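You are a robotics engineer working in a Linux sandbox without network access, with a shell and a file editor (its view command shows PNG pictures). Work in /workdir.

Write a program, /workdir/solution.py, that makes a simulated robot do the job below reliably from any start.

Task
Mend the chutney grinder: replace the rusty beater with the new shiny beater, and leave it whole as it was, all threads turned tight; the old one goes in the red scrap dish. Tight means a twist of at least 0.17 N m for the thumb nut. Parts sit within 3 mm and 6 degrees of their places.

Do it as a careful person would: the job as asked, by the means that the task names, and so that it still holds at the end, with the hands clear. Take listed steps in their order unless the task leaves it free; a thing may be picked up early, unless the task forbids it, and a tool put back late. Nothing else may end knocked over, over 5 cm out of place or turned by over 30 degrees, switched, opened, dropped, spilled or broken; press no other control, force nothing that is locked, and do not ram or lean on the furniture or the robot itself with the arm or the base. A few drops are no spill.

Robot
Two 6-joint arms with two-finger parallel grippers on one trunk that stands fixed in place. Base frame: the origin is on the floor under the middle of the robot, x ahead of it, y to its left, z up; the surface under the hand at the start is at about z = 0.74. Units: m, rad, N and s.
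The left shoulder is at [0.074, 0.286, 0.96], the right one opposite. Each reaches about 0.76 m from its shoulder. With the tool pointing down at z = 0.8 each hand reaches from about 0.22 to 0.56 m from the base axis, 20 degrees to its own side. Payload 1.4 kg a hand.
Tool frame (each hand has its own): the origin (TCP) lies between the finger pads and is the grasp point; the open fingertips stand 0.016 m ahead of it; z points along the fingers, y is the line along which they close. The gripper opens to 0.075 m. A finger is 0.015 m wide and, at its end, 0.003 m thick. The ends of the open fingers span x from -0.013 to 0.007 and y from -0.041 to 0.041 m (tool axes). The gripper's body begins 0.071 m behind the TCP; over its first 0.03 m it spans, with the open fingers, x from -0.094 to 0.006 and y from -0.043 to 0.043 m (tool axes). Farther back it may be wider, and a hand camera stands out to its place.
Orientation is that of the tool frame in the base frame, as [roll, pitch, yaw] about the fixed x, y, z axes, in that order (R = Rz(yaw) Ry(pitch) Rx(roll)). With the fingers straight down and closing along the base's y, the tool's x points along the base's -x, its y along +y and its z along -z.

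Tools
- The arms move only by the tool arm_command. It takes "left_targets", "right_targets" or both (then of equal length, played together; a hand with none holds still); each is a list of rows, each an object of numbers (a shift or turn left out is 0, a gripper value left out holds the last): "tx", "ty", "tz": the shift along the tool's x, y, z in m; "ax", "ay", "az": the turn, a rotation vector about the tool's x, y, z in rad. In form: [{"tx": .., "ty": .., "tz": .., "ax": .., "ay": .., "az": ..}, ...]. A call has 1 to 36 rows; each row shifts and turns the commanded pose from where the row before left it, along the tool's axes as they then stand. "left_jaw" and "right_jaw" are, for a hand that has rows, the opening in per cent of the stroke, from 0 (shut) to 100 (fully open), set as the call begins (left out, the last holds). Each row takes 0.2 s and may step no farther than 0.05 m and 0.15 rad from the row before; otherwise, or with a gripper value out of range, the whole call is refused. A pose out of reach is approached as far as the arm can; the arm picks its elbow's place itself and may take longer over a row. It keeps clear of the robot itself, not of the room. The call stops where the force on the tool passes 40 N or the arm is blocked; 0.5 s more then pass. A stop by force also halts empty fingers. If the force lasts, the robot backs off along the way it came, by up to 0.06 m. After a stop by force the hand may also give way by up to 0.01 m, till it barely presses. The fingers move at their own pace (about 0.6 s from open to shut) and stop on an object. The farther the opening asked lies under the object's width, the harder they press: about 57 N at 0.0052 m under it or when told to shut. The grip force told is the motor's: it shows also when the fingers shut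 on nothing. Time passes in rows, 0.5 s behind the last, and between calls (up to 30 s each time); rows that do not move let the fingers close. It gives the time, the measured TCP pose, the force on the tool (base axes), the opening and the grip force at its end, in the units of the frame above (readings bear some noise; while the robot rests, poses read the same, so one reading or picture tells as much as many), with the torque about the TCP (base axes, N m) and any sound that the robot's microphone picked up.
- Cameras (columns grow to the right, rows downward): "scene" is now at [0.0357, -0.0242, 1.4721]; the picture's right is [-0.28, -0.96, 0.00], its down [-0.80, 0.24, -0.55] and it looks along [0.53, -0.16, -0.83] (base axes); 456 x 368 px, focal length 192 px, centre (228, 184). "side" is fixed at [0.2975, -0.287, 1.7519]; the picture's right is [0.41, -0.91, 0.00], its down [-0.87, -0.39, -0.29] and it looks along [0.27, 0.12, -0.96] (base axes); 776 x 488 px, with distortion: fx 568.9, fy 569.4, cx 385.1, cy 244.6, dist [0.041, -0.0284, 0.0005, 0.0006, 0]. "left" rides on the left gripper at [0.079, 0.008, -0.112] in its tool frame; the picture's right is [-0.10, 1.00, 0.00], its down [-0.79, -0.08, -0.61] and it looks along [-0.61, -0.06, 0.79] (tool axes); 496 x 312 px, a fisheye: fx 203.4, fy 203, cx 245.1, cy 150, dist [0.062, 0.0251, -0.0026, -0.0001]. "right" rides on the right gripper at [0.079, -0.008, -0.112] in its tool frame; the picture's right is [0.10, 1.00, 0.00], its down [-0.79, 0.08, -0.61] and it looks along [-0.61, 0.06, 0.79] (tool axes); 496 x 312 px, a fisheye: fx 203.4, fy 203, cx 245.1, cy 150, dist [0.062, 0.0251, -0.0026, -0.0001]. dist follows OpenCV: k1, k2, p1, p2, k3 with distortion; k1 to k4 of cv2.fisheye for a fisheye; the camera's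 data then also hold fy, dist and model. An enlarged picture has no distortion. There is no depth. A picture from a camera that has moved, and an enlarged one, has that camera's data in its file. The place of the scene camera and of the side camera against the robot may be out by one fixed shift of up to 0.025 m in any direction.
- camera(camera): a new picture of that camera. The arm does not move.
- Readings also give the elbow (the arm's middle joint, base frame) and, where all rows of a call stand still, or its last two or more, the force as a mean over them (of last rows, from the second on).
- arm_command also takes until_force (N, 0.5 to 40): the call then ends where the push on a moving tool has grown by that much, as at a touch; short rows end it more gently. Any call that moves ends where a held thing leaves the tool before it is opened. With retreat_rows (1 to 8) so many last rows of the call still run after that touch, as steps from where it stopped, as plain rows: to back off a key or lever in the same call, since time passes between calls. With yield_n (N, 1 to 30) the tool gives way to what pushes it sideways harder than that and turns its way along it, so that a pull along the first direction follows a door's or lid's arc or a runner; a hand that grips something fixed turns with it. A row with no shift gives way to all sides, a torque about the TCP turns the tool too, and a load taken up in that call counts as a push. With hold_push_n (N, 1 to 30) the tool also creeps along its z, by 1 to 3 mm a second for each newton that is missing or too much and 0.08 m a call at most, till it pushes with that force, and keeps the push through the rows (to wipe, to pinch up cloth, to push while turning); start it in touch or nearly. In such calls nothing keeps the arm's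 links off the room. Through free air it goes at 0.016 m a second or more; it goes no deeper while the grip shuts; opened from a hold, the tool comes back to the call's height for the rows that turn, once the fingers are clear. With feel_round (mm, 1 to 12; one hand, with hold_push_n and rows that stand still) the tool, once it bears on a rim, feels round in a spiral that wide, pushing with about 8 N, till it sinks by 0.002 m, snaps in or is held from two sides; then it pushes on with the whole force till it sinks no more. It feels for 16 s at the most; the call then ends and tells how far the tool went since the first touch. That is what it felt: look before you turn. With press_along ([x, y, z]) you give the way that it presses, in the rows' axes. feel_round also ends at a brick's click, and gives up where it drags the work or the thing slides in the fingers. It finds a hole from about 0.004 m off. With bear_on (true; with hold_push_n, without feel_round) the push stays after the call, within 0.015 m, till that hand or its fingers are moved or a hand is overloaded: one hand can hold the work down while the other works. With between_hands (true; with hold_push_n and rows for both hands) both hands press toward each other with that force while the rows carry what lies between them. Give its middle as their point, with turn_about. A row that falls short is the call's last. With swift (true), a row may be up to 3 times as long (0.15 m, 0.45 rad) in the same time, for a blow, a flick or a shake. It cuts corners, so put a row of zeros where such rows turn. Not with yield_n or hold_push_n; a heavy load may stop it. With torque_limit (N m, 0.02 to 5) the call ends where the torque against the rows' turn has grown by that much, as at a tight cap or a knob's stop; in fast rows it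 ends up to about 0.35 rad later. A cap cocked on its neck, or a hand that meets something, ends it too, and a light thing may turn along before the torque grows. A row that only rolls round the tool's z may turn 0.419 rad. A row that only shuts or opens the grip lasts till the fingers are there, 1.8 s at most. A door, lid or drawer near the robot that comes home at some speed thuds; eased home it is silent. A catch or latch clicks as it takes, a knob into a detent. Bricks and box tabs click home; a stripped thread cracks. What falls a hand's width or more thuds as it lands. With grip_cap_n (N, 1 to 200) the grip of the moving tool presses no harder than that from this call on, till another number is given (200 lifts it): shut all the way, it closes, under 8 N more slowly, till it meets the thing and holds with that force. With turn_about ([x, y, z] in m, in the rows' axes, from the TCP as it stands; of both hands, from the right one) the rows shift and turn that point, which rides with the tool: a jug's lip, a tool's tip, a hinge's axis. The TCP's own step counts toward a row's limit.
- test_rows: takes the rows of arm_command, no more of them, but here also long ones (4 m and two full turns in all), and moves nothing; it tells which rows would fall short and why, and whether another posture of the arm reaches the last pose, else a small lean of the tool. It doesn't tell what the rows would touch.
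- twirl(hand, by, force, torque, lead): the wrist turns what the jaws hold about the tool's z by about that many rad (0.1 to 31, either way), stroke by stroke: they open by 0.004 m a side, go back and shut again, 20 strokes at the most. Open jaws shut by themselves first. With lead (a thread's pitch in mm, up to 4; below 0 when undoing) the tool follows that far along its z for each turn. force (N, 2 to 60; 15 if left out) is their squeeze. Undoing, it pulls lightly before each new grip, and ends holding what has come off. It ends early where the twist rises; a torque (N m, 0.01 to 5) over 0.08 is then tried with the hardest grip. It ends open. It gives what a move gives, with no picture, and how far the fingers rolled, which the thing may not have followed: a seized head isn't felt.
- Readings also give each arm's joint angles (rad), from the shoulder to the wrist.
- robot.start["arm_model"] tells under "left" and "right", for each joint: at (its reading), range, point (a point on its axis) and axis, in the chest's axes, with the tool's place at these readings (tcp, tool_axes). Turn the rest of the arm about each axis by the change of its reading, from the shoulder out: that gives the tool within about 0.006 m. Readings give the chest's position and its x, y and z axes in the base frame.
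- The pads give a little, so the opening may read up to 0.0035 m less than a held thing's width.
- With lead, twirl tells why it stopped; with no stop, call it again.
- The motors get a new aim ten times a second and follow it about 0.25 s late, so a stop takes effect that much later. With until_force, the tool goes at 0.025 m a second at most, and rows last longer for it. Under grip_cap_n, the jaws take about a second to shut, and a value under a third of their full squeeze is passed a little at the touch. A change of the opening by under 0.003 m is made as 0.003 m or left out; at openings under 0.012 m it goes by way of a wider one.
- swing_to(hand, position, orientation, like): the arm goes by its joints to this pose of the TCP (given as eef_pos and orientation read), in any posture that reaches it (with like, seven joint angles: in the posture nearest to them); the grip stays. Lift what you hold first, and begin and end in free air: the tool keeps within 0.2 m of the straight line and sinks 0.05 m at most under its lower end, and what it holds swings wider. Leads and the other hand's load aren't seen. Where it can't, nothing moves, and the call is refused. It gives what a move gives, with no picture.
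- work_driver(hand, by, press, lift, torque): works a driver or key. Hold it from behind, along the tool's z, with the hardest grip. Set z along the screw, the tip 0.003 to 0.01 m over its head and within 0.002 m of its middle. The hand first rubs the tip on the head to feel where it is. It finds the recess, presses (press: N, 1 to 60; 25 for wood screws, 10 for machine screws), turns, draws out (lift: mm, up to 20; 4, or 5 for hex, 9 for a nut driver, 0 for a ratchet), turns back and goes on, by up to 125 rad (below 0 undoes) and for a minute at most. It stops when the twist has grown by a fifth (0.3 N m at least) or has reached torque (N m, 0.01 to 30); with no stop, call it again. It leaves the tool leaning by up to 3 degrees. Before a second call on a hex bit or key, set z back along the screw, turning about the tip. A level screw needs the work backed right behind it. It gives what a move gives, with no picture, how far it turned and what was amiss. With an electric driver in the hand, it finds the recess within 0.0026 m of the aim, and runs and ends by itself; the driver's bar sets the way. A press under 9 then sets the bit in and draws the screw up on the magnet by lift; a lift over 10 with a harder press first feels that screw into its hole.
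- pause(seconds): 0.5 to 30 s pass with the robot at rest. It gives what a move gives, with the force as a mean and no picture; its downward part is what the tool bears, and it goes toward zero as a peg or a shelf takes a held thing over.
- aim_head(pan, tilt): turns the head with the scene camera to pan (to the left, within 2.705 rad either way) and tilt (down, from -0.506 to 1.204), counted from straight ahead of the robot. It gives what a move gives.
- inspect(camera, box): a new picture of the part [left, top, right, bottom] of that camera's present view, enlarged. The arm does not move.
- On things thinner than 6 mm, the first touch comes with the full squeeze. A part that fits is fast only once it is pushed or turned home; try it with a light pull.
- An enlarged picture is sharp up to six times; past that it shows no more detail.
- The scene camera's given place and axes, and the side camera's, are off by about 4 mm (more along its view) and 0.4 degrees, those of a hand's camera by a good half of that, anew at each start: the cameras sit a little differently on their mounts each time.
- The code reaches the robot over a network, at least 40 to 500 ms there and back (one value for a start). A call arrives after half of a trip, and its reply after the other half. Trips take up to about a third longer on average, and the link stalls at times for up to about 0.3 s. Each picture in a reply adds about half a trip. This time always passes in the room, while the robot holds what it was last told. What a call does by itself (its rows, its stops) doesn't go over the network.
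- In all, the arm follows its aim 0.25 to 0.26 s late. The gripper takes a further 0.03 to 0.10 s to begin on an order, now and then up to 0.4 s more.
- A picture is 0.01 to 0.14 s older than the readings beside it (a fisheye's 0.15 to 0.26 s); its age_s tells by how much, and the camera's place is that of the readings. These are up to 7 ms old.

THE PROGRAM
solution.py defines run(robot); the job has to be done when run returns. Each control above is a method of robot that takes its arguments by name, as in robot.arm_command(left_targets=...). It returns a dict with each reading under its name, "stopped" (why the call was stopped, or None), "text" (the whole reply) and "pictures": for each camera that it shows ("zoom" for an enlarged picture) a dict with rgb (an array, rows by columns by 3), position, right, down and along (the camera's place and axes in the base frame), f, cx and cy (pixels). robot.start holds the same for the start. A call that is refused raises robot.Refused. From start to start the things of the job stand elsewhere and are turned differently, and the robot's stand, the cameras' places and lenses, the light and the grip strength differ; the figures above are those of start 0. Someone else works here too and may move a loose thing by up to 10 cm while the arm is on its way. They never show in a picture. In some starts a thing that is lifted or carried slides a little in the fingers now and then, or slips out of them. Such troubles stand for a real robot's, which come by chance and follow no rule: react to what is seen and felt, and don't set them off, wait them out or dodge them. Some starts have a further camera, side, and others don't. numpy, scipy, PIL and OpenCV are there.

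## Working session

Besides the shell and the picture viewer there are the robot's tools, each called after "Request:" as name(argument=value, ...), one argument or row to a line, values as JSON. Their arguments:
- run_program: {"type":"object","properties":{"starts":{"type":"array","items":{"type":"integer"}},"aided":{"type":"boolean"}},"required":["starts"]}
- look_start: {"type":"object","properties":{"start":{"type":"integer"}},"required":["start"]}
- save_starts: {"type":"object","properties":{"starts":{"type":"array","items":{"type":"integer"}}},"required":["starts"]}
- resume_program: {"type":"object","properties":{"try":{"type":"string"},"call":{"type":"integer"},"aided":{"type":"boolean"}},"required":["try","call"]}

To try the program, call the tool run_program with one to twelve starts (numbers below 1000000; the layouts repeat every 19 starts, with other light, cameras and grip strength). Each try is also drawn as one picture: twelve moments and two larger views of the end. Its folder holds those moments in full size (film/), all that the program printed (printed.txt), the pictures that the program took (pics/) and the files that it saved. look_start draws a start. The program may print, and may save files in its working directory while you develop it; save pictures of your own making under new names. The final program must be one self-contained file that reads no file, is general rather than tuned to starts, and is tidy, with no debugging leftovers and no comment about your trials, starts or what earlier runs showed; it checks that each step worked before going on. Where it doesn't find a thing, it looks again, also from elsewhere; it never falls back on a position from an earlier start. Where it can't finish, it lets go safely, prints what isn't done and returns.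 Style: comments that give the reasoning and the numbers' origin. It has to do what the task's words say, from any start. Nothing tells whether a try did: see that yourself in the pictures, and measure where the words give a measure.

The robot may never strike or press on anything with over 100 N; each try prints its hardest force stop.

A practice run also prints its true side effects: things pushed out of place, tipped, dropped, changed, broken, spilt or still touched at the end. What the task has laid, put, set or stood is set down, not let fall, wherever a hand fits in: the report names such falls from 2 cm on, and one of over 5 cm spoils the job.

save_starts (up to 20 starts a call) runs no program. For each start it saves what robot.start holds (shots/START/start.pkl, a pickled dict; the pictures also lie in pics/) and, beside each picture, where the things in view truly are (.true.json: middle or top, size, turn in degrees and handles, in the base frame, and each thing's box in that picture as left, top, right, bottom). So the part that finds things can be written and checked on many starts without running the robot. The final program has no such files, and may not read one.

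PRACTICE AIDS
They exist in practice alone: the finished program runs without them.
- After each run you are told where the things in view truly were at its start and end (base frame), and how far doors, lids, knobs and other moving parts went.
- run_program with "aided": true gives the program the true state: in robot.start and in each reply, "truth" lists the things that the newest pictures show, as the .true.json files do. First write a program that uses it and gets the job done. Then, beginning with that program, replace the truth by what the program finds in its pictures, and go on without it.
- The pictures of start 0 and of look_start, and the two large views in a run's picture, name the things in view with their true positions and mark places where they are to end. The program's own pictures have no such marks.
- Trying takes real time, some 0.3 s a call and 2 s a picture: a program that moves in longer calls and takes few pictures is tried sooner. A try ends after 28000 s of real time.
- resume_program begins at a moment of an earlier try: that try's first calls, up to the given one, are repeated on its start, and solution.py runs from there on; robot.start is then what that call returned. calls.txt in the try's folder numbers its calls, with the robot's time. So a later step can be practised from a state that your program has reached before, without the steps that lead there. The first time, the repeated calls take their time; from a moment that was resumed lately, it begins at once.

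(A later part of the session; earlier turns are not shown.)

View /tmp/m.png

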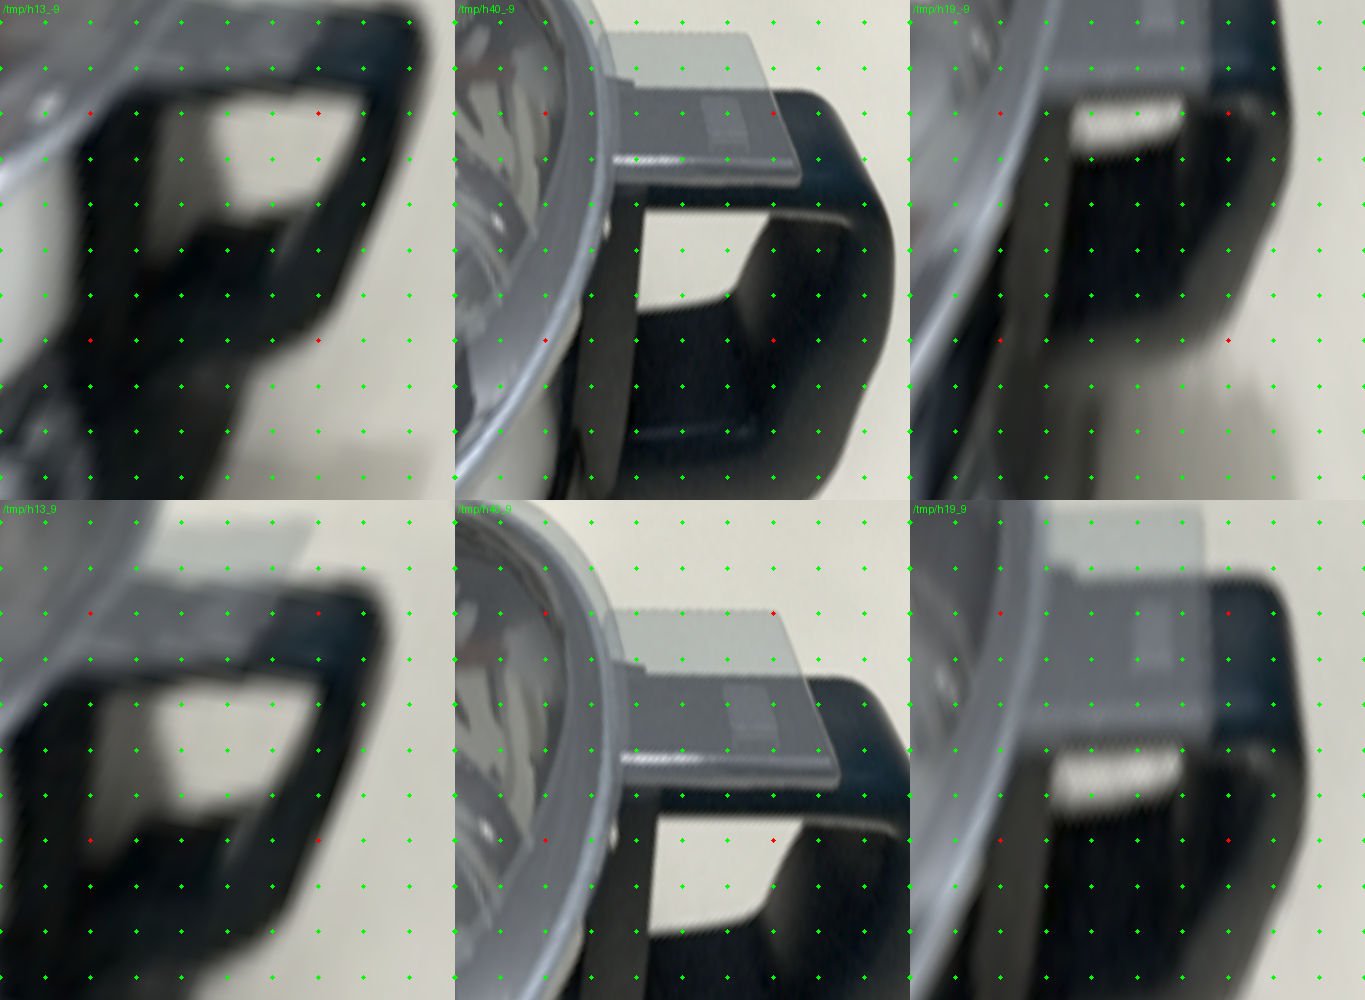

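```bash
cd /workdir && ls && wc -l src/* dev/*.py && cat src/p1_geom.py
```

```text
dev
pics
runs
shots
solution.py
src
start0
tab.py
   183 src/p1_geom.py
   190 src/p2_calib.py
   230 src/p3_arm.py
   210 src/p4_sight.py
    72 src/p5_shapes.py
   382 src/p6_bench.py
    37 src/p7_moves.py
   429 src/p8_job.py
   103 dev/base.py
    17 dev/cam.py
    55 dev/devlib.py
    45 dev/devrun.py
    21 dev/e1.py
     7 dev/e10.py
    14 dev/e11.py
    31 dev/e12.py
    10 dev/e2.py
    18 dev/e3.py
    17 dev/e4.py
    15 dev/e5.py
    13 dev/e6.py
    33 dev/e7.py
    18 dev/e8.py
    15 dev/e9.py
    25 dev/fit.py
    34 dev/kin.py
     7 dev/lay.py
  1833 dev/lib.py
    75 dev/mock.py
    14 dev/mont.py
    53 dev/ov.py
    80 dev/sfm.py
    24 dev/top.py
     9 dev/vm.py
  4319 total
from collections import namedtuple
from itertools import product

import cv2
import numpy as np
from scipy import ndimage
from scipy.linalg import block_diag
from scipy.optimize import least_squares
from scipy.spatial.transform import Rotation

UP = np.array([0.0, 0.0, 1.0])
SIDE = {"left": 1, "right": -1}
TABLE_Z = 0.74


class Failed(Exception):
    """A step could not be done; the text says which."""


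# ---------------------------------------------------------------- geometry

def turn(vector):
    return Rotation.from_rotvec(vector).as_matrix()


def turn_of(matrix):
    return Rotation.from_matrix(matrix).as_rotvec()


def rot_x(a):
    c, s = np.cos(a), np.sin(a)
    return np.array([[1, 0, 0], [0, c, -s], [0, s, c]])


def rot_y(a):
    c, s = np.cos(a), np.sin(a)
    return np.array([[c, 0, s], [0, 1, 0], [-s, 0, c]])


def rot_z(a):
    c, s = np.cos(a), np.sin(a)
    return np.array([[c, -s, 0], [s, c, 0], [0, 0, 1]])


def wrap(a, period=2 * np.pi):
    return (a + period / 2) % period - period / 2


def heading(a):
    return np.array([np.cos(a), np.sin(a), 0.0])


def at_height(p, z):
    return np.array([p[0], p[1], z])


def flat_distance(p, q):
    return float(np.hypot(p[0] - q[0], p[1] - q[1]))


HANGING = np.diag([-1.0, 1.0, -1.0])


def down(yaw, lean=0.0):
    """Fingers down, the hand's camera looking along `yaw`; `lean` swings the fingertips that way."""
    return rot_z(yaw) @ rot_y(-lean) @ HANGING


def yaw_of(R):
    """The yaw of down() that has the same closing line as R."""
    return np.arctan2(-R[0, 1], R[1, 1])


# Link lengths and joint ranges are those of robot.start["arm_model"], with the joints set straight.
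UPPER_ARM, FOREARM, WRIST = 0.264, np.array([0.245, 0.0, 0.06]), np.array([0.0, 0.0, -0.074])
WRIST_TO_TCP = np.array([0.0439, 0.0, 0.1663])
JOINT_LOW = np.array([-2.58, -1.53, 0.035, -1.536, 0.035, -2.059])
JOINT_HIGH = np.array([3.01, 2.059, 3.05, 1.536, 3.10, 2.059])


def shoulder(hand):
    return np.array([0.06, 0.3 * SIDE[hand], 0.96])


def forward(hand, q):
    """Tool pose at the six joint angles q."""
    s = SIDE[hand]
    R = rot_z(-s * q[0])
    p = shoulder(hand) + 0.02 * R[:, 0]
    R = R @ rot_y(q[1])
    p = p + UPPER_ARM * R[:, 2]
    R = R @ rot_y(q[2] - np.pi / 2)
    p = p + R @ FOREARM
    R = R @ rot_y(q[3] - np.pi / 2)
    p = p + R @ WRIST
    R = R @ rot_x(s * (q[4] - np.pi / 2)) @ rot_z(s * q[5]) @ HANGING
    return p + R @ WRIST_TO_TCP, R


def inverse(hand, p, R):
    """Joint angles (elbow up) for a tool pose, or None if the arm is too short."""
    s = SIDE[hand]
    wrist = p - R @ WRIST_TO_TCP - shoulder(hand)
    swing = np.arctan2(wrist[1], wrist[0])
    M = rot_z(-swing) @ R @ HANGING
    pitch = np.arctan2(M[0, 2], M[2, 2])
    side = -np.arcsin(np.clip(M[1, 2], -1, 1))
    roll = np.arctan2(M[1, 0], M[1, 1])
    end = rot_z(-swing) @ wrist - [0.02, 0, 0] - rot_y(pitch) @ WRIST
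    span = np.hypot(end[0], end[2])
    cosine = (UPPER_ARM ** 2 + span ** 2 - FOREARM @ FOREARM) / (2 * UPPER_ARM * span)
    if abs(cosine) > 1:
        return None
    upper = np.arctan2(end[0], end[2]) - np.arccos(cosine)
    fore = end - UPPER_ARM * np.array([np.sin(upper), 0, np.cos(upper)])
    fore = np.arctan2(FOREARM[2], FOREARM[0]) - np.arctan2(fore[2], fore[0])
    return np.array([-s * swing, upper, fore - upper + np.pi / 2, pitch - fore + np.pi / 2,
                     np.pi / 2 + s * side, s * roll])


# ---------------------------------------------------------------- pictures

class View:
    """A picture with its lens and its camera's pose (the columns of R: right, down, along)."""

    def __init__(self, picture):
        self.rgb = np.ascontiguousarray(picture["rgb"])
        self.f = np.array([picture["f"], picture.get("fy", picture["f"])], float)
        self.c = np.array([picture["cx"], picture["cy"]], float)
        self.k = np.array(picture["dist"], float) if picture.get("model") == "fisheye" else None
        u, _, v = np.linalg.svd(np.array([picture[a] for a in ("right", "down", "along")], float).T)
        self.p, self.R = np.array(picture["position"], float), u @ v
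        self.size = np.array(self.rgb.shape[1::-1])
        self.fields = {}    # edge fields, by their blur

    def project(self, points):
        """Picture coordinates, counted from the corner of the first pixel."""
        x = (np.asarray(points, float) - self.p) @ self.R
        if self.k is None:
            return self.c + self.f * x[..., :2] / np.maximum(x[..., 2:], 1e-6)
        r = np.maximum(np.hypot(x[..., 0], x[..., 1]), 1e-9)
        angle = np.minimum(np.arctan2(r, x[..., 2]), 1.6)
        angle = angle * np.polyval([*self.k[::-1], 1], angle ** 2)
        return self.c + self.f * x[..., :2] * (angle / r)[..., None]

    def bearings(self, pixels):
        """Unit rays in the camera's own axes."""
        x = (np.asarray(pixels, float) - self.c) / self.f
        r = np.maximum(np.hypot(x[..., 0], x[..., 1]), 1e-9)
        if self.k is None:
            angle = np.arctan(r)
        else:
            angle = r.copy()
            for _ in range(8):
                slope = np.polyval([*(self.k * [3, 5, 7, 9])[::-1], 1], angle ** 2)
                angle = angle - (angle * np.polyval([*self.k[::-1], 1], angle ** 2) - r) / slope
        return np.concatenate([x * (np.sin(angle) / r)[..., None], np.cos(angle)[..., None]], -1)

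    def on_level(self, pixels, z):
        """Where the rays through these pixels meet the level z."""
        rays = self.bearings(pixels) @ self.R.T
        return self.p + rays * ((z - self.p[2]) / rays[..., 2])[..., None]

    def shows(self, points, pixels):
        """Which of the points, projected to these pixels, are in the picture and not behind the hand."""
        sight = points - self.p
        shown = np.all((pixels > 3) & (pixels < self.size - 3), axis=-1)
        shown &= sight @ self.R[:, 2] > 0.45 * np.linalg.norm(sight, axis=-1)     # the fisheye's circle
        p, R = self.tool
        for solid in self.covers:
            shown[shown] = ~blocked((self.p - p) @ R, (points[shown] - p) @ R, solid)
        return shown

    def sample(self, image, pixels):
        """Values of an image of this view's size at picture coordinates (any array shape)."""
        flat = (pixels.reshape(-1, 2) - 0.5).astype(np.float32)
        padded = np.zeros((len(flat) // 1000 * 1000 + 1000, 2), np.float32)     # remap wants short rows
        padded[:len(flat)] = flat
        values = cv2.remap(image, padded.reshape(-1, 1000, 2), None, cv2.INTER_LINEAR,
                           borderMode=cv2.BORDER_REPLICATE)
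        return values.reshape(len(padded), -1)[:len(flat)].reshape(pixels.shape[:-1] + image.shape[2:])
```

```bash
cd /workdir && cat src/p3_arm.py
```

```text
# ---------------------------------------------------------------- moving an arm

STILL = {"tx": 0.0}


def read_pose(reply, hand):
    return (np.array(reply[hand + "_eef_pos"], float),
            Rotation.from_euler("xyz", reply[hand + "_orientation"]).as_matrix())


def between(a, b, share):
    return a[0] + share * (b[0] - a[0]), a[1] @ turn(share * turn_of(a[1].T @ b[1]))


def pieces(a, b, step, angle):
    return int(max(1, np.ceil(np.linalg.norm(b[0] - a[0]) / step),
                   np.ceil(np.linalg.norm(turn_of(a[1].T @ b[1])) / angle)))


def rows_between(a, b):
    """Rows for arm_command from pose a to pose b, inside its limits of 0.05 m and 0.15 rad a row."""
    n = pieces(a, b, 0.048, 0.145)
    rows = []
    for i in range(n):
        (p0, R0), (p1, R1) = between(a, b, i / n), between(a, b, (i + 1) / n)
        values = np.r_[R0.T @ (p1 - p0), turn_of(R0.T @ R1)]
        rows.append(dict(zip(("tx", "ty", "tz", "ax", "ay", "az"), map(float, values))))
    return rows


class Arm:
    """One arm, driven in true coordinates. p and R are its aim; pose() tells where it has got to."""

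    def __init__(self, robot, hand):
        self.robot, self.hand, self.side = robot, hand, SIDE[hand]
        self.reply = robot.start
        self.lens = View(robot.start["pictures"][hand])
        self.errors = ArmErrors(hand, read_pose(robot.start, hand), self.lens)
        self.aim_here()

    # ------------------------------------------------------------ readings

    def pose(self):
        raw = read_pose(self.reply, self.hand)
        q = inverse(self.hand, *raw)
        if q is None:       # only noise can put a reading beyond the stretched arm
            q = self.joint_angles()
        return self.errors.tool(q)

    def joint_angles(self):
        """As read; the third of the seven is not a joint of this arm."""
        return np.array(self.reply[self.hand + "_joint angles"])[[0, 1, 3, 4, 5, 6]]

    def aim_here(self):
        """After a stop the hand's aim is where it stands; the robot is told so before the next move."""
        self.p, self.R = self.pose()
        self.unsure = True

    @property
    def width(self):
        return self.reply[self.hand + "_width"]

    @property
    def force(self):
        return np.array(self.reply.get(self.hand + "_mean force", self.reply[self.hand + "_ft_force"]))

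    @property
    def torque(self):
        return np.array(self.reply[self.hand + "_torque"])

    def margin(self, p, R):
        """How far the nearest joint stays from its stop at this pose (rad); negative if out of reach."""
        q = self.errors.joints_for(np.asarray(p, float), R)
        if q is None:
            return -1.0
        # The stops hold for the readings and for the true angles alike. The elbow is straight at
        # 0.24 rad; under 0.5 rad the arm wanders by centimetres and friction reads as a large force.
        both = np.array([q, q + self.errors.x[:6]])
        return float(min((both - JOINT_LOW).min(), (JOINT_HIGH - both).min(), both[:, 2].min() - 0.5))

    @property
    def heard(self):
        return " ".join(line for line in self.reply["text"].splitlines() if line.startswith("heard"))

    def azimuth(self, p):
        base = shoulder(self.hand)
        return np.arctan2(p[1] - base[1], p[0] - base[0])

    # ------------------------------------------------------------ motion

    def _send(self, rows, jaw=None, **options):
        if jaw is not None:
            options[self.hand + "_jaw"] = float(np.clip(jaw / 0.075 * 100, 0, 100))
        for first in range(0, len(rows), 36):
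            self.reply = self.robot.arm_command(**{self.hand + "_targets": rows[first:first + 36]}, **options)
            log_call(self, rows[first:first + 36], options)  # DEV
            if self.reply["stopped"] or "out of reach" in self.reply["text"]:
                self.aim_here()
                return False
        return True

    def _rows_through(self, joint_path):
        rows = []
        for q in joint_path:
            p, R = forward(self.hand, q)
            command = (p + self.trim, R)
            rows += rows_between(self.command, command)
            self.command = command
        return rows

    def _joints(self, p, R):
        q = self.errors.joints_for(p, R)
        if q is None or min((q - JOINT_LOW).min(), (JOINT_HIGH - q).min()) < -0.01:
            raise Failed(f"the {self.hand} hand can't reach {np.round(p, 3)}")
        return np.clip(q, JOINT_LOW + 0.002, JOINT_HIGH - 0.002)

    def line(self, start, goal, step=0.025, angle=0.12):
        """Poses along the straight way; the last joint's roll is spread evenly and never passes its stop."""
        joints = [self.errors.joints_for(*pose) for pose in (start, goal)]
        rolls = np.array([(self.joint_angles() if q is None else q)[5] * self.side for q in joints])
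        bare = [(p, R @ rot_z(roll)) for (p, R), roll in zip((start, goal), rolls)]
        n = max(pieces(start, goal, step, angle), int(abs(rolls[1] - rolls[0]) / 0.14))
        poses = [between(*bare, share) + (share,) for share in np.arange(1, n + 1) / n]
        return [(p, R @ rot_z(-np.interp(share, (0, 1), rolls))) for p, R, share in poses]

    def follow(self, poses, wait=0, rest=0, **options):
        """Moves the aim through the poses, between still rows; False if the call was stopped on the way."""
        if self.unsure:
            self.reset()
        if flat_distance(self.p, poses[-1][0]) > 0.01:
            self.trim = np.zeros(3)
        path = [self._joints(*pose) for pose in poses]
        self.p, self.R = poses[-1]
        return self._send([STILL] * wait + self._rows_through(path) + [STILL] * rest, **options)

    def move(self, p=None, R=None, step=0.025, angle=0.12, **options):
        goal = (self.p if p is None else np.array(p, float), self.R if R is None else R)
        return self.follow(self.line((self.p, self.R), goal, step, angle), **options)

    def swing(self, p, R, rest=0, **options):
        """Move by the joints, for free air: unlike a straight line, it can't run into a joint's stop."""
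        if self.unsure:
            self.reset()
        p = np.array(p, float)
        a, b = inverse(self.hand, *self.command), self._joints(p, R)
        if a is None:
            a = self.joint_angles()
        n = max(pieces((self.p, self.R), (p, R), 0.03, 0.13), int(np.abs(b - a).max() / 0.13) + 1)
        self.p, self.R, self.trim = p, R, np.zeros(3)
        return self._send(self._rows_through([a + (b - a) * (i + 1) / n for i in range(n)]) + [STILL] * rest,
                          **options)

    def reset(self):
        """Gives the robot the aim afresh, as a pose: rows only add to an aim that it keeps to itself."""
        q = self.errors.joints_for(self.p, self.R)
        self.command = forward(self.hand, np.clip(self.joint_angles() if q is None else q, JOINT_LOW, JOINT_HIGH))
        self.trim, self.unsure = np.zeros(3), False
        try:
            self.reply = self.robot.swing_to(
                hand=self.hand, position=self.command[0].tolist(), like=self.reply[self.hand + "_joint angles"],
                orientation=Rotation.from_matrix(self.command[1]).as_euler("xyz").tolist())
        except self.robot.Refused as refusal:
            dbg("   refused", refusal)  # DEV
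            self.command = read_pose(self.reply, self.hand)
        log_call(self, [1], {"swing": 1})  # DEV

    def settle(self, within=0.0006, tries=4, upright=True):
        """Friction leaves the hand up to 3 mm off its aim; in free air, nudges it the rest of the way."""
        for _ in range(tries):
            miss = (self.p - self.pose()[0]) * [1, 1, upright]
            if np.linalg.norm(miss) < within:
                return
            self.trim = np.clip(self.trim + 0.75 * miss, -0.005, 0.005)
            if not self.move(rest=1):
                return

    def grip(self, opening, **options):
        self._send([STILL] * 3, jaw=opening, **options)
        return self.width

    # ------------------------------------------------------------ looking

    def covers(self):
        """The solids, in the tool's axes, that hide part of the camera's view."""
        return gripper_solids(self.width)

    def lens_at(self, p, R):
        """The camera as it would stand at this tool pose."""
        place, axes = self.errors.camera_in_tool()
        self.lens.p, self.lens.R, self.lens.tool, self.lens.covers = p + R @ place, R @ axes, (p, R), self.covers()
        return self.lens

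    def look(self, at=None, radius=0.0):
        """A picture from the hand's camera: the whole view, or enlarged round a point."""
        if at is None:
            reply = self.robot.camera(camera=self.hand)
        else:
            lens = self.lens_at(*self.pose())
            # A box under 84 px would be enlarged more than the six times that are sharp.
            half = np.clip(radius * lens.f[0] / np.linalg.norm(at - lens.p), 42, 150)
            middle = np.clip(lens.project(at), half, lens.size - half)
            box = [int(v) for v in np.r_[middle - half, middle + half]]
            reply = self.robot.inspect(camera=self.hand, box=box)
        view = self.errors.place(View(reply["pictures"][self.hand if at is None else "zoom"]))
        view.covers = self.covers()
        log_view(self, view, reply.get("truth"))  # DEV
        return view

    # Poses for fitting the arm's errors: distance and bearing (toward the robot's middle) from the
    # arm's base, height, and the hand's yaw (from that bearing), lean and sideways tilt. Between them
    # they turn every joint well; all keep 0.06 m over the jar's lid and look at the table.
    SURVEY = [(0.24, 0.05, 0.99, 0.0, 0.0, 0.0), (0.40, 0.05, 0.97, -0.5, 0.35, 0.0),
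              (0.44, 0.15, 0.96, 0.5, 0.3, -0.3), (0.38, 0.10, 0.96, 1.4, 0.0, -0.2),
              (0.22, 0.30, 0.96, 0.9, -0.2, 0.0), (0.25, 0.70, 0.97, 0.1, 0.0, 0.35),
              (0.38, 0.75, 0.96, 0.4, 0.15, 0.0), (0.42, 0.60, 0.96, -0.5, 0.3, 0.3),
              (0.38, 0.65, 0.96, -1.5, 0.0, 0.2), (0.24, 0.75, 0.96, -1.1, -0.25, 0.0),
              (0.30, 0.40, 1.02, -0.4, 0.3, -0.35), (0.33, 0.35, 0.96, 0.0, 0.0, 0.0)]

    def survey(self):
        """Pictures of the table from all the survey poses."""
        views = []
        for distance, bearing, z, yaw, lean, tilt in self.SURVEY:
            bearing *= -self.side
            p = at_height(shoulder(self.hand) + distance * heading(bearing), z)
            R = down(bearing - self.side * yaw, lean) @ rot_x(self.side * tilt)
            if self.margin(p, R) > 0 and self.swing(p, R, rest=2):
                views.append(self.look())
        return views
```

```bash
cd /workdir && cat src/p4_sight.py src/p5_shapes.py
```

```text
# ---------------------------------------------------------------- finding things by their edges

def blocked(eye, points, solid):
    """Whether a convex solid (rows of normal and offset, normal . x <= offset) hides each point."""
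    start = solid[:, 3] - solid[:, :3] @ eye
    closing = (points - eye) @ solid[:, :3].T
    share = start / np.where(np.abs(closing) < 1e-12, 1e-12, closing)
    enters = np.where(closing < 0, share, 0).max(-1)
    leaves = np.where(closing >= 0, share, 1).min(-1)
    return enters < leaves


def gripper_solids(opening):
    """The gripper's body and fingers in the tool's axes, about 1 mm larger than they are.

    A finger is a wedge, straight on the camera's side and flaring at 45 degrees on the far side;
    it thickens slowly at first, then fast.
    """
    gap = opening / 2
    solids = [[[0, 0, 1, -0.065], [1, 0, 0, 0.01], [-1, 0, 0, 0.07], [0, 1, 0, 0.048], [0, -1, 0, 0.048]]]
    for s in (1, -1):
        wedge = [[0, 0, 1, 0.0165], [1, 0, 0, 0.0065], [-1, 0, 1, 0.021], [0, -s, 0, 0.0003 - gap]]
        solids += [wedge + [[0, s, 0.2, gap + 0.0072]], wedge + [[0, s, 0.52, gap + 0.004], [0, s, 0, gap + 0.027]]]
    return [np.array(solid) for solid in solids]


def edge_field(image, blur):
    """Edges as complex numbers of twice their normal's angle, about 1 on a clean edge of any contrast."""
    image = cv2.GaussianBlur(np.log(image + 25.0, dtype=np.float32), (0, 0), blur)
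    slope = (cv2.Sobel(image, -1, 1, 0, scale=0.125) + 1j * cv2.Sobel(image, -1, 0, 1, scale=0.125)) * blur
    energy = (np.abs(slope) ** 2).sum(-1)
    # Dividing by the energy round about keeps each edge's peak and plays down busy reflections;
    # 0.015 is about the slope that the cameras' grain makes.
    return (slope ** 2).sum(-1) / (0.5 * energy + cv2.GaussianBlur(energy, (0, 0), 2.5 * blur) + 0.015 ** 2)


class Sheet:
    """A level piece of the room, as pictures look when they are laid flat on it (rows y, columns x)."""

    def __init__(self, low, high, step):
        self.step = step
        self.x, self.y = (np.arange(a, b + step / 2, step) for a, b in zip(low[:2], high[:2]))

    def points(self, z):
        return np.stack(np.broadcast_arrays(self.x[None, :], self.y[:, None], z), -1)

    def lay(self, view, z):
        """The picture on the level z, and where it shows that level."""
        points = self.points(z)
        pixels = view.project(points)
        shown = view.shows(points, pixels)
        distance = np.linalg.norm(points[shown] - view.p, axis=-1).mean() if shown.any() else 1.0
        blur = max(0.35 * self.step * view.f[0] / distance, 0.4)
        return view.sample(cv2.GaussianBlur(view.rgb.astype(np.float32), (0, 0), blur), pixels), shown

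    def edges(self, views, z):
        """The views' mean edge field on the level z; near views count most."""
        total, weights = 0, 0
        for view in views:
            image, shown = self.lay(view, z)
            sharpness = (view.f[0] * self.step / np.linalg.norm(self.points(z) - view.p, axis=-1)) ** 2
            weight = ndimage.binary_erosion(shown, iterations=2) * np.minimum(sharpness, 2)
            total, weights = total + weight * edge_field(image, 1.0), weights + weight
        return (total / (weights + 0.15 * np.max(weights) + 1e-6)).astype(np.complex64)


class Shape:
    """A thing's edges in its own axes (z up from its foot), and the solids that hide them."""

    def __init__(self, spacing, yaws=1, period=2 * np.pi):
        self.spacing = spacing                          # between edge points
        self.yaws = np.arange(yaws) * period / yaws     # the turns that a search tries
        self.points, self.tangents, self.on_top = np.zeros((0, 3)), np.zeros((0, 3)), np.zeros(0, bool)
        self.walls, self.solids = [], []

    def path(self, corners, on_top=True):
        """An edge through these corners; on_top marks those seen from every side."""
        corners = np.array(corners, float)
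        length = np.r_[0, np.cumsum(np.linalg.norm(np.diff(corners, axis=0), axis=1))]
        count = max(int(length[-1] / self.spacing), 2)
        at = (np.arange(count) + 0.5) * length[-1] / count
        points, ahead = (np.stack([np.interp(s, length, c) for c in corners.T], 1) for s in (at, at + 1e-6))
        self.points = np.r_[self.points, points]
        self.tangents = np.r_[self.tangents, (ahead - points) / 1e-6]
        self.on_top = np.r_[self.on_top, np.full(count, on_top)]
        return self

    def ring(self, radius, z, on_top=True):
        return self.path([radius * heading(a) + z * UP for a in np.linspace(0, 2 * np.pi, 121)], on_top)

    def cylinder(self, radius, low, high):
        """An upright wall: it has two outlines, and hides what is behind it."""
        self.walls.append((radius, low, high))
        sides = [[*heading(a), 0.96 * radius] for a in np.arange(16) * np.pi / 8]
        self.solids.append(np.array(sides + [[0, 0, 1, high - 0.0003], [0, 0, -1, -low - 0.0003]]))
        return self

    def block(self, low, high):
        self.solids.append(np.c_[np.r_[np.eye(3), -np.eye(3)], np.r_[high, np.negative(low)] - 0.0003])
        return self

    def seen_from(self, eye):
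        points, tangents = [self.points], [self.tangents]
        for radius, low, high in self.walls:
            if np.hypot(*eye[:2]) > 1.5 * radius:
                heights = np.arange(low + self.spacing / 2, high, self.spacing)[:, None] * UP
                for s in (1, -1):
                    side = np.arctan2(eye[1], eye[0]) + s * np.arccos(radius / np.hypot(*eye[:2]))
                    points.append(radius * heading(side) + heights)
                    tangents.append(UP + 0 * heights)
        points, tangents = np.concatenate(points), np.concatenate(tangents)
        seen = np.ones(len(points), bool)
        for solid in self.solids:
            seen &= ~blocked(eye, points, solid)
        return points[seen], tangents[seen]


class Sighting:
    """Where a thing is (its foot p and its axes R), and how well its edges fit there (0 to about 1)."""

    def __init__(self, p, R, fit=0.0):
        self.p, self.R, self.fit = np.array(p, float), R, fit

    @property
    def yaw(self):
        return np.arctan2(self.R[1, 0] - self.R[0, 1], self.R[0, 0] + self.R[1, 1])

    @property
    def tilt(self):
        return np.arccos(np.clip(self.R[2, 2], -1, 1))


def edge_profiles(shape, view, p, R, nudge, reach):
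    """Across each visible edge point: offsets, the edge strength there, and how the offset grows
    with the pose and with a nudge of the picture (in rad). Offsets count in widths of the blur."""
    points, tangents = shape.seen_from((view.p - p) @ R)
    arms, tangents = points @ R.T, tangents @ R.T
    pixels = view.project(p + arms)
    shown = view.shows(p + arms, pixels)
    arms, tangents, pixels = arms[shown], tangents[shown], pixels[shown]
    by_shift = np.stack([view.project(p + arms + 1e-5 * axis) - pixels for axis in np.eye(3)], -1) / 1e-5
    normal = np.einsum("nij,nj->ni", by_shift, tangents) @ [[0, 1], [-1, 0]]
    normal /= np.linalg.norm(normal, axis=1, keepdims=True) + 1e-9
    slope = np.einsum("ni,nij->nj", normal, by_shift)
    scale = view.f[0] / np.linalg.norm(p - view.p)
    blur = float(np.clip(np.round(0.3 * shape.spacing * scale) * 0.4, 0.8, 2.0))
    if blur not in view.fields:
        field = edge_field(view.rgb, blur)
        view.fields[blur] = np.stack([field.real, field.imag], -1).astype(np.float32)
    offsets = np.linspace(-1, 1, 41) * (reach * scale + 3 * blur)
    across = (pixels + nudge * view.f)[:, None] + offsets[:, None] * normal[:, None]
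    strength = np.maximum((view.sample(view.fields[blur], across) @ [1, 1j] * (normal @ [1, -1j])[:, None] ** 2).real, 0)
    return offsets / blur + 0 * strength, strength, np.c_[slope, np.cross(arms, slope)] / blur, normal * view.f / blur


def refine(shape, views, start, spread, reach):
    """Pulls a sighting onto the edges in the views.

    spread tells how far it may be off (x, y, z, then the three turns); reach is how far round each
    edge point the search goes. Each point is drawn to the edges near it, over a narrowing range.
    The gears' play leaves each picture out by about 0.003 rad, so each may shift by itself too.
    """
    spread = np.r_[spread, np.full(2 * len(views), 0.003 if len(views) > 1 else 1e-6)]
    p, R, x = start.p, start.R, np.zeros(len(spread))
    for share in (1.0, 0.5, 0.2, 0.0):
        parts = [edge_profiles(shape, view, p, R, x[6 + 2 * i:8 + 2 * i], share * reach) for i, view in enumerate(views)]
        offsets, strength, by_pose, by_nudge = zip(*parts)
        offsets, strength = np.concatenate(offsets), np.concatenate(strength)
        slopes = np.c_[np.concatenate(by_pose), block_diag(*by_nudge)]
        if len(slopes) < 15:
            return Sighting(start.p, start.R)
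        step = np.zeros(len(x))
        for narrow in (0.5, 0.5, 0.35, 0.35, 0.25, 0.25):
            width = np.maximum(narrow * offsets[:, -1], 1.0)
            pull = strength ** 3 * np.exp(-0.5 * ((offsets - (slopes @ step)[:, None]) / width[:, None]) ** 2)
            target = (pull * offsets).sum(1) / (pull.sum(1) + 1e-9)
            # Neighbouring points err alike, so each counts for less than its own width would say.
            weight = 0.3 * pull.max(1) / (pull.max(1) + 0.1) / width ** 2
            normal = slopes.T @ (weight[:, None] * slopes) + np.diag(spread ** -2.0)
            step = np.linalg.solve(normal, slopes.T @ (weight * target) - x / spread ** 2)
        x += step
        p, R = start.p + x[:3], turn(x[3:6]) @ start.R
    near = np.abs(offsets - (slopes @ step)[:, None]) < 0.6
    found = Sighting(p, R, float((strength * near).max(1).sum() / (len(slopes) + 10)))
    found.nudges = x[6:].reshape(-1, 2)  # DEV
    return found


def search(shape, views, sheet, z, yaws=None, count=4):
    """The places on the sheet where an upright thing with its foot on the level z fits best."""
    yaws = shape.yaws if yaws is None else yaws
    points, tangents = shape.points[shape.on_top], shape.tangents[shape.on_top]
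    levels = np.rint(points[:, 2] / (1.5 * sheet.step))
    half = int(np.hypot(points[:, 0], points[:, 1]).max() / sheet.step) + 1
    scores = np.zeros((len(yaws), len(sheet.y), len(sheet.x)), np.float32)
    for level in np.unique(levels):
        here = levels == level
        edges = sheet.edges(views, z + points[here, 2].mean())
        for score, yaw in zip(scores, yaws):
            cells = np.rint((points[here] @ rot_z(yaw).T)[:, 1::-1] / sheet.step).astype(int) + half
            pattern = np.zeros((2 * half + 1, 2 * half + 1), np.complex64)
            np.add.at(pattern, tuple(cells.T), -(tangents[here] @ rot_z(yaw).T @ [1, 1j, 0]) ** 2)
            for part in (np.real, np.imag):
                score += cv2.filter2D(np.ascontiguousarray(part(edges)), -1, np.ascontiguousarray(part(pattern)),
                                      borderType=cv2.BORDER_CONSTANT)
    peaks = np.argwhere(scores == ndimage.maximum_filter(scores, (3, 5, 5), mode=("wrap", "nearest", "nearest")))
    peaks = peaks[np.argsort(-scores[tuple(peaks.T)])[:count]]
    return [Sighting([sheet.x[j], sheet.y[i], z], rot_z(yaws[k]), scores[k, i, j] / len(points)) for k, i, j in peaks]


# ---------------------------------------------------------------- the things' shapes
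# All sizes are in metres and were measured from enlarged pictures taken all round each thing.

def oblong(x0, x1, half_width, z):
    """Three sides of a rectangle, open toward x0."""
    return [(x0, half_width, z), (x1, half_width, z), (x1, -half_width, z), (x0, -half_width, z)]


def rounded_square(half_x, half_y, radius, z):
    corners = [np.array([sx * (half_x - radius), sy * (half_y - radius), z]) + radius * heading(i * np.pi / 2 + a)
               for i, (sx, sy) in enumerate(((1, 1), (-1, 1), (-1, -1), (1, -1))) for a in np.linspace(0, np.pi / 2, 7)]
    return corners + corners[:1]


def add_nut(shape, z):
    return shape.ring(0.010, z + 0.018).ring(0.0118, z + 0.016).ring(0.0118, z + 0.0045, False).cylinder(
        0.0118, z + 0.0045, z + 0.016)


def add_bush(shape, radius, z, height):
    """The collar and the beater's hub: a tube with an 8.7 mm bore and chamfered edges."""
    top = z + height
    shape.ring(radius, top - 0.0008).ring(0.00435, top - 0.0012).ring(0.005, top + 0.0002)
    return shape.cylinder(radius, z, top - 0.0008)


def add_blades(shape):
    """Two flat bars, 68 x 8 x 3 mm; the low one lies along x."""
    for quarter in range(4):
        z, spin = (0.0035, 0.0085)[quarter % 2], rot_z(quarter * np.pi / 2)
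        shape.path(oblong(0.009, 0.0338, 0.0038, z + 0.0008) @ spin.T)
        shape.path(oblong(0.009, 0.0338, 0.0038, z - 0.0010) @ spin.T, False)
    return shape.block((-0.034, -0.0039, 0.002), (0.034, 0.0039, 0.0044)).block((-0.0039, -0.034, 0.007), (0.0039, 0.034, 0.0094))


def add_stud(shape, bare_from, tip):
    return shape.ring(0.003, tip).ring(0.004, tip - 0.0013).cylinder(0.004, bare_from, tip - 0.0013)


def add_lid(shape, z):
    """The clear lid shows by its rim, its dark gasket, the tab (along x) and the fin."""
    shape.ring(0.0622, z + 0.0084).ring(0.0546, z + 0.0044).ring(0.0506, z + 0.0056)
    shape.path(oblong(0.062, 0.096, 0.015, z + 0.009))
    for y in (0.007, -0.007):
        shape.path([(-0.018, y, z + 0.034), (0.018, y, z + 0.034)], False)
    return shape


def add_jar(shape):
    """The jar's body and handle (along x), without the rim."""
    shape.path(oblong(0.062, 0.114, 0.011, 0.107))
    shape.ring(0.0695, 0.004, False).cylinder(0.0695, 0.002, 0.008).cylinder(0.055, 0.06, 0.104)
    return shape


LID_SEAT, STUD_FOOT = 0.104, 0.050      # heights in the jar: the lid's foot, the flange under the beater
STUD_HEIGHT, BEATER_HEIGHT, COLLAR_HEIGHT, NUT_HEIGHT = 0.040, 0.018, 0.010, 0.018
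FLOOR = 0.004                           # of the tray and of the dish, over the table

NUT = add_nut(Shape(0.001), 0)
COLLAR = add_bush(Shape(0.001), 0.010, 0, COLLAR_HEIGHT).ring(0.010, 0.0002, False)
COLLAR_ON_STUD = add_stud(add_bush(Shape(0.001), 0.010, 0, COLLAR_HEIGHT), COLLAR_HEIGHT, STUD_HEIGHT - BEATER_HEIGHT)
BEATER = add_blades(add_bush(Shape(0.0013, 36, np.pi), 0.009, 0, BEATER_HEIGHT))
BEATER_ON_STUD = add_stud(add_blades(add_bush(Shape(0.0013, 36, np.pi), 0.009, 0, BEATER_HEIGHT)), BEATER_HEIGHT, STUD_HEIGHT)
STUD = add_stud(Shape(0.0008), 0, STUD_HEIGHT).ring(0.010, 0).cylinder(0.010, -0.005, 0)
LID = add_lid(Shape(0.003, 90), 0)
CLOSED_JAR = add_jar(add_lid(Shape(0.003, 90), LID_SEAT))
OPEN_JAR = add_jar(Shape(0.003, 90).ring(0.0582, 0.1085).ring(0.0552, 0.1095))
TRAY = Shape(0.006, 45, np.pi).path(rounded_square(0.125, 0.1175, 0.02, 0.014))
DISH = Shape(0.003, 18, np.pi / 2).path(rounded_square(0.0525, 0.0525, 0.01, 0.021))
```

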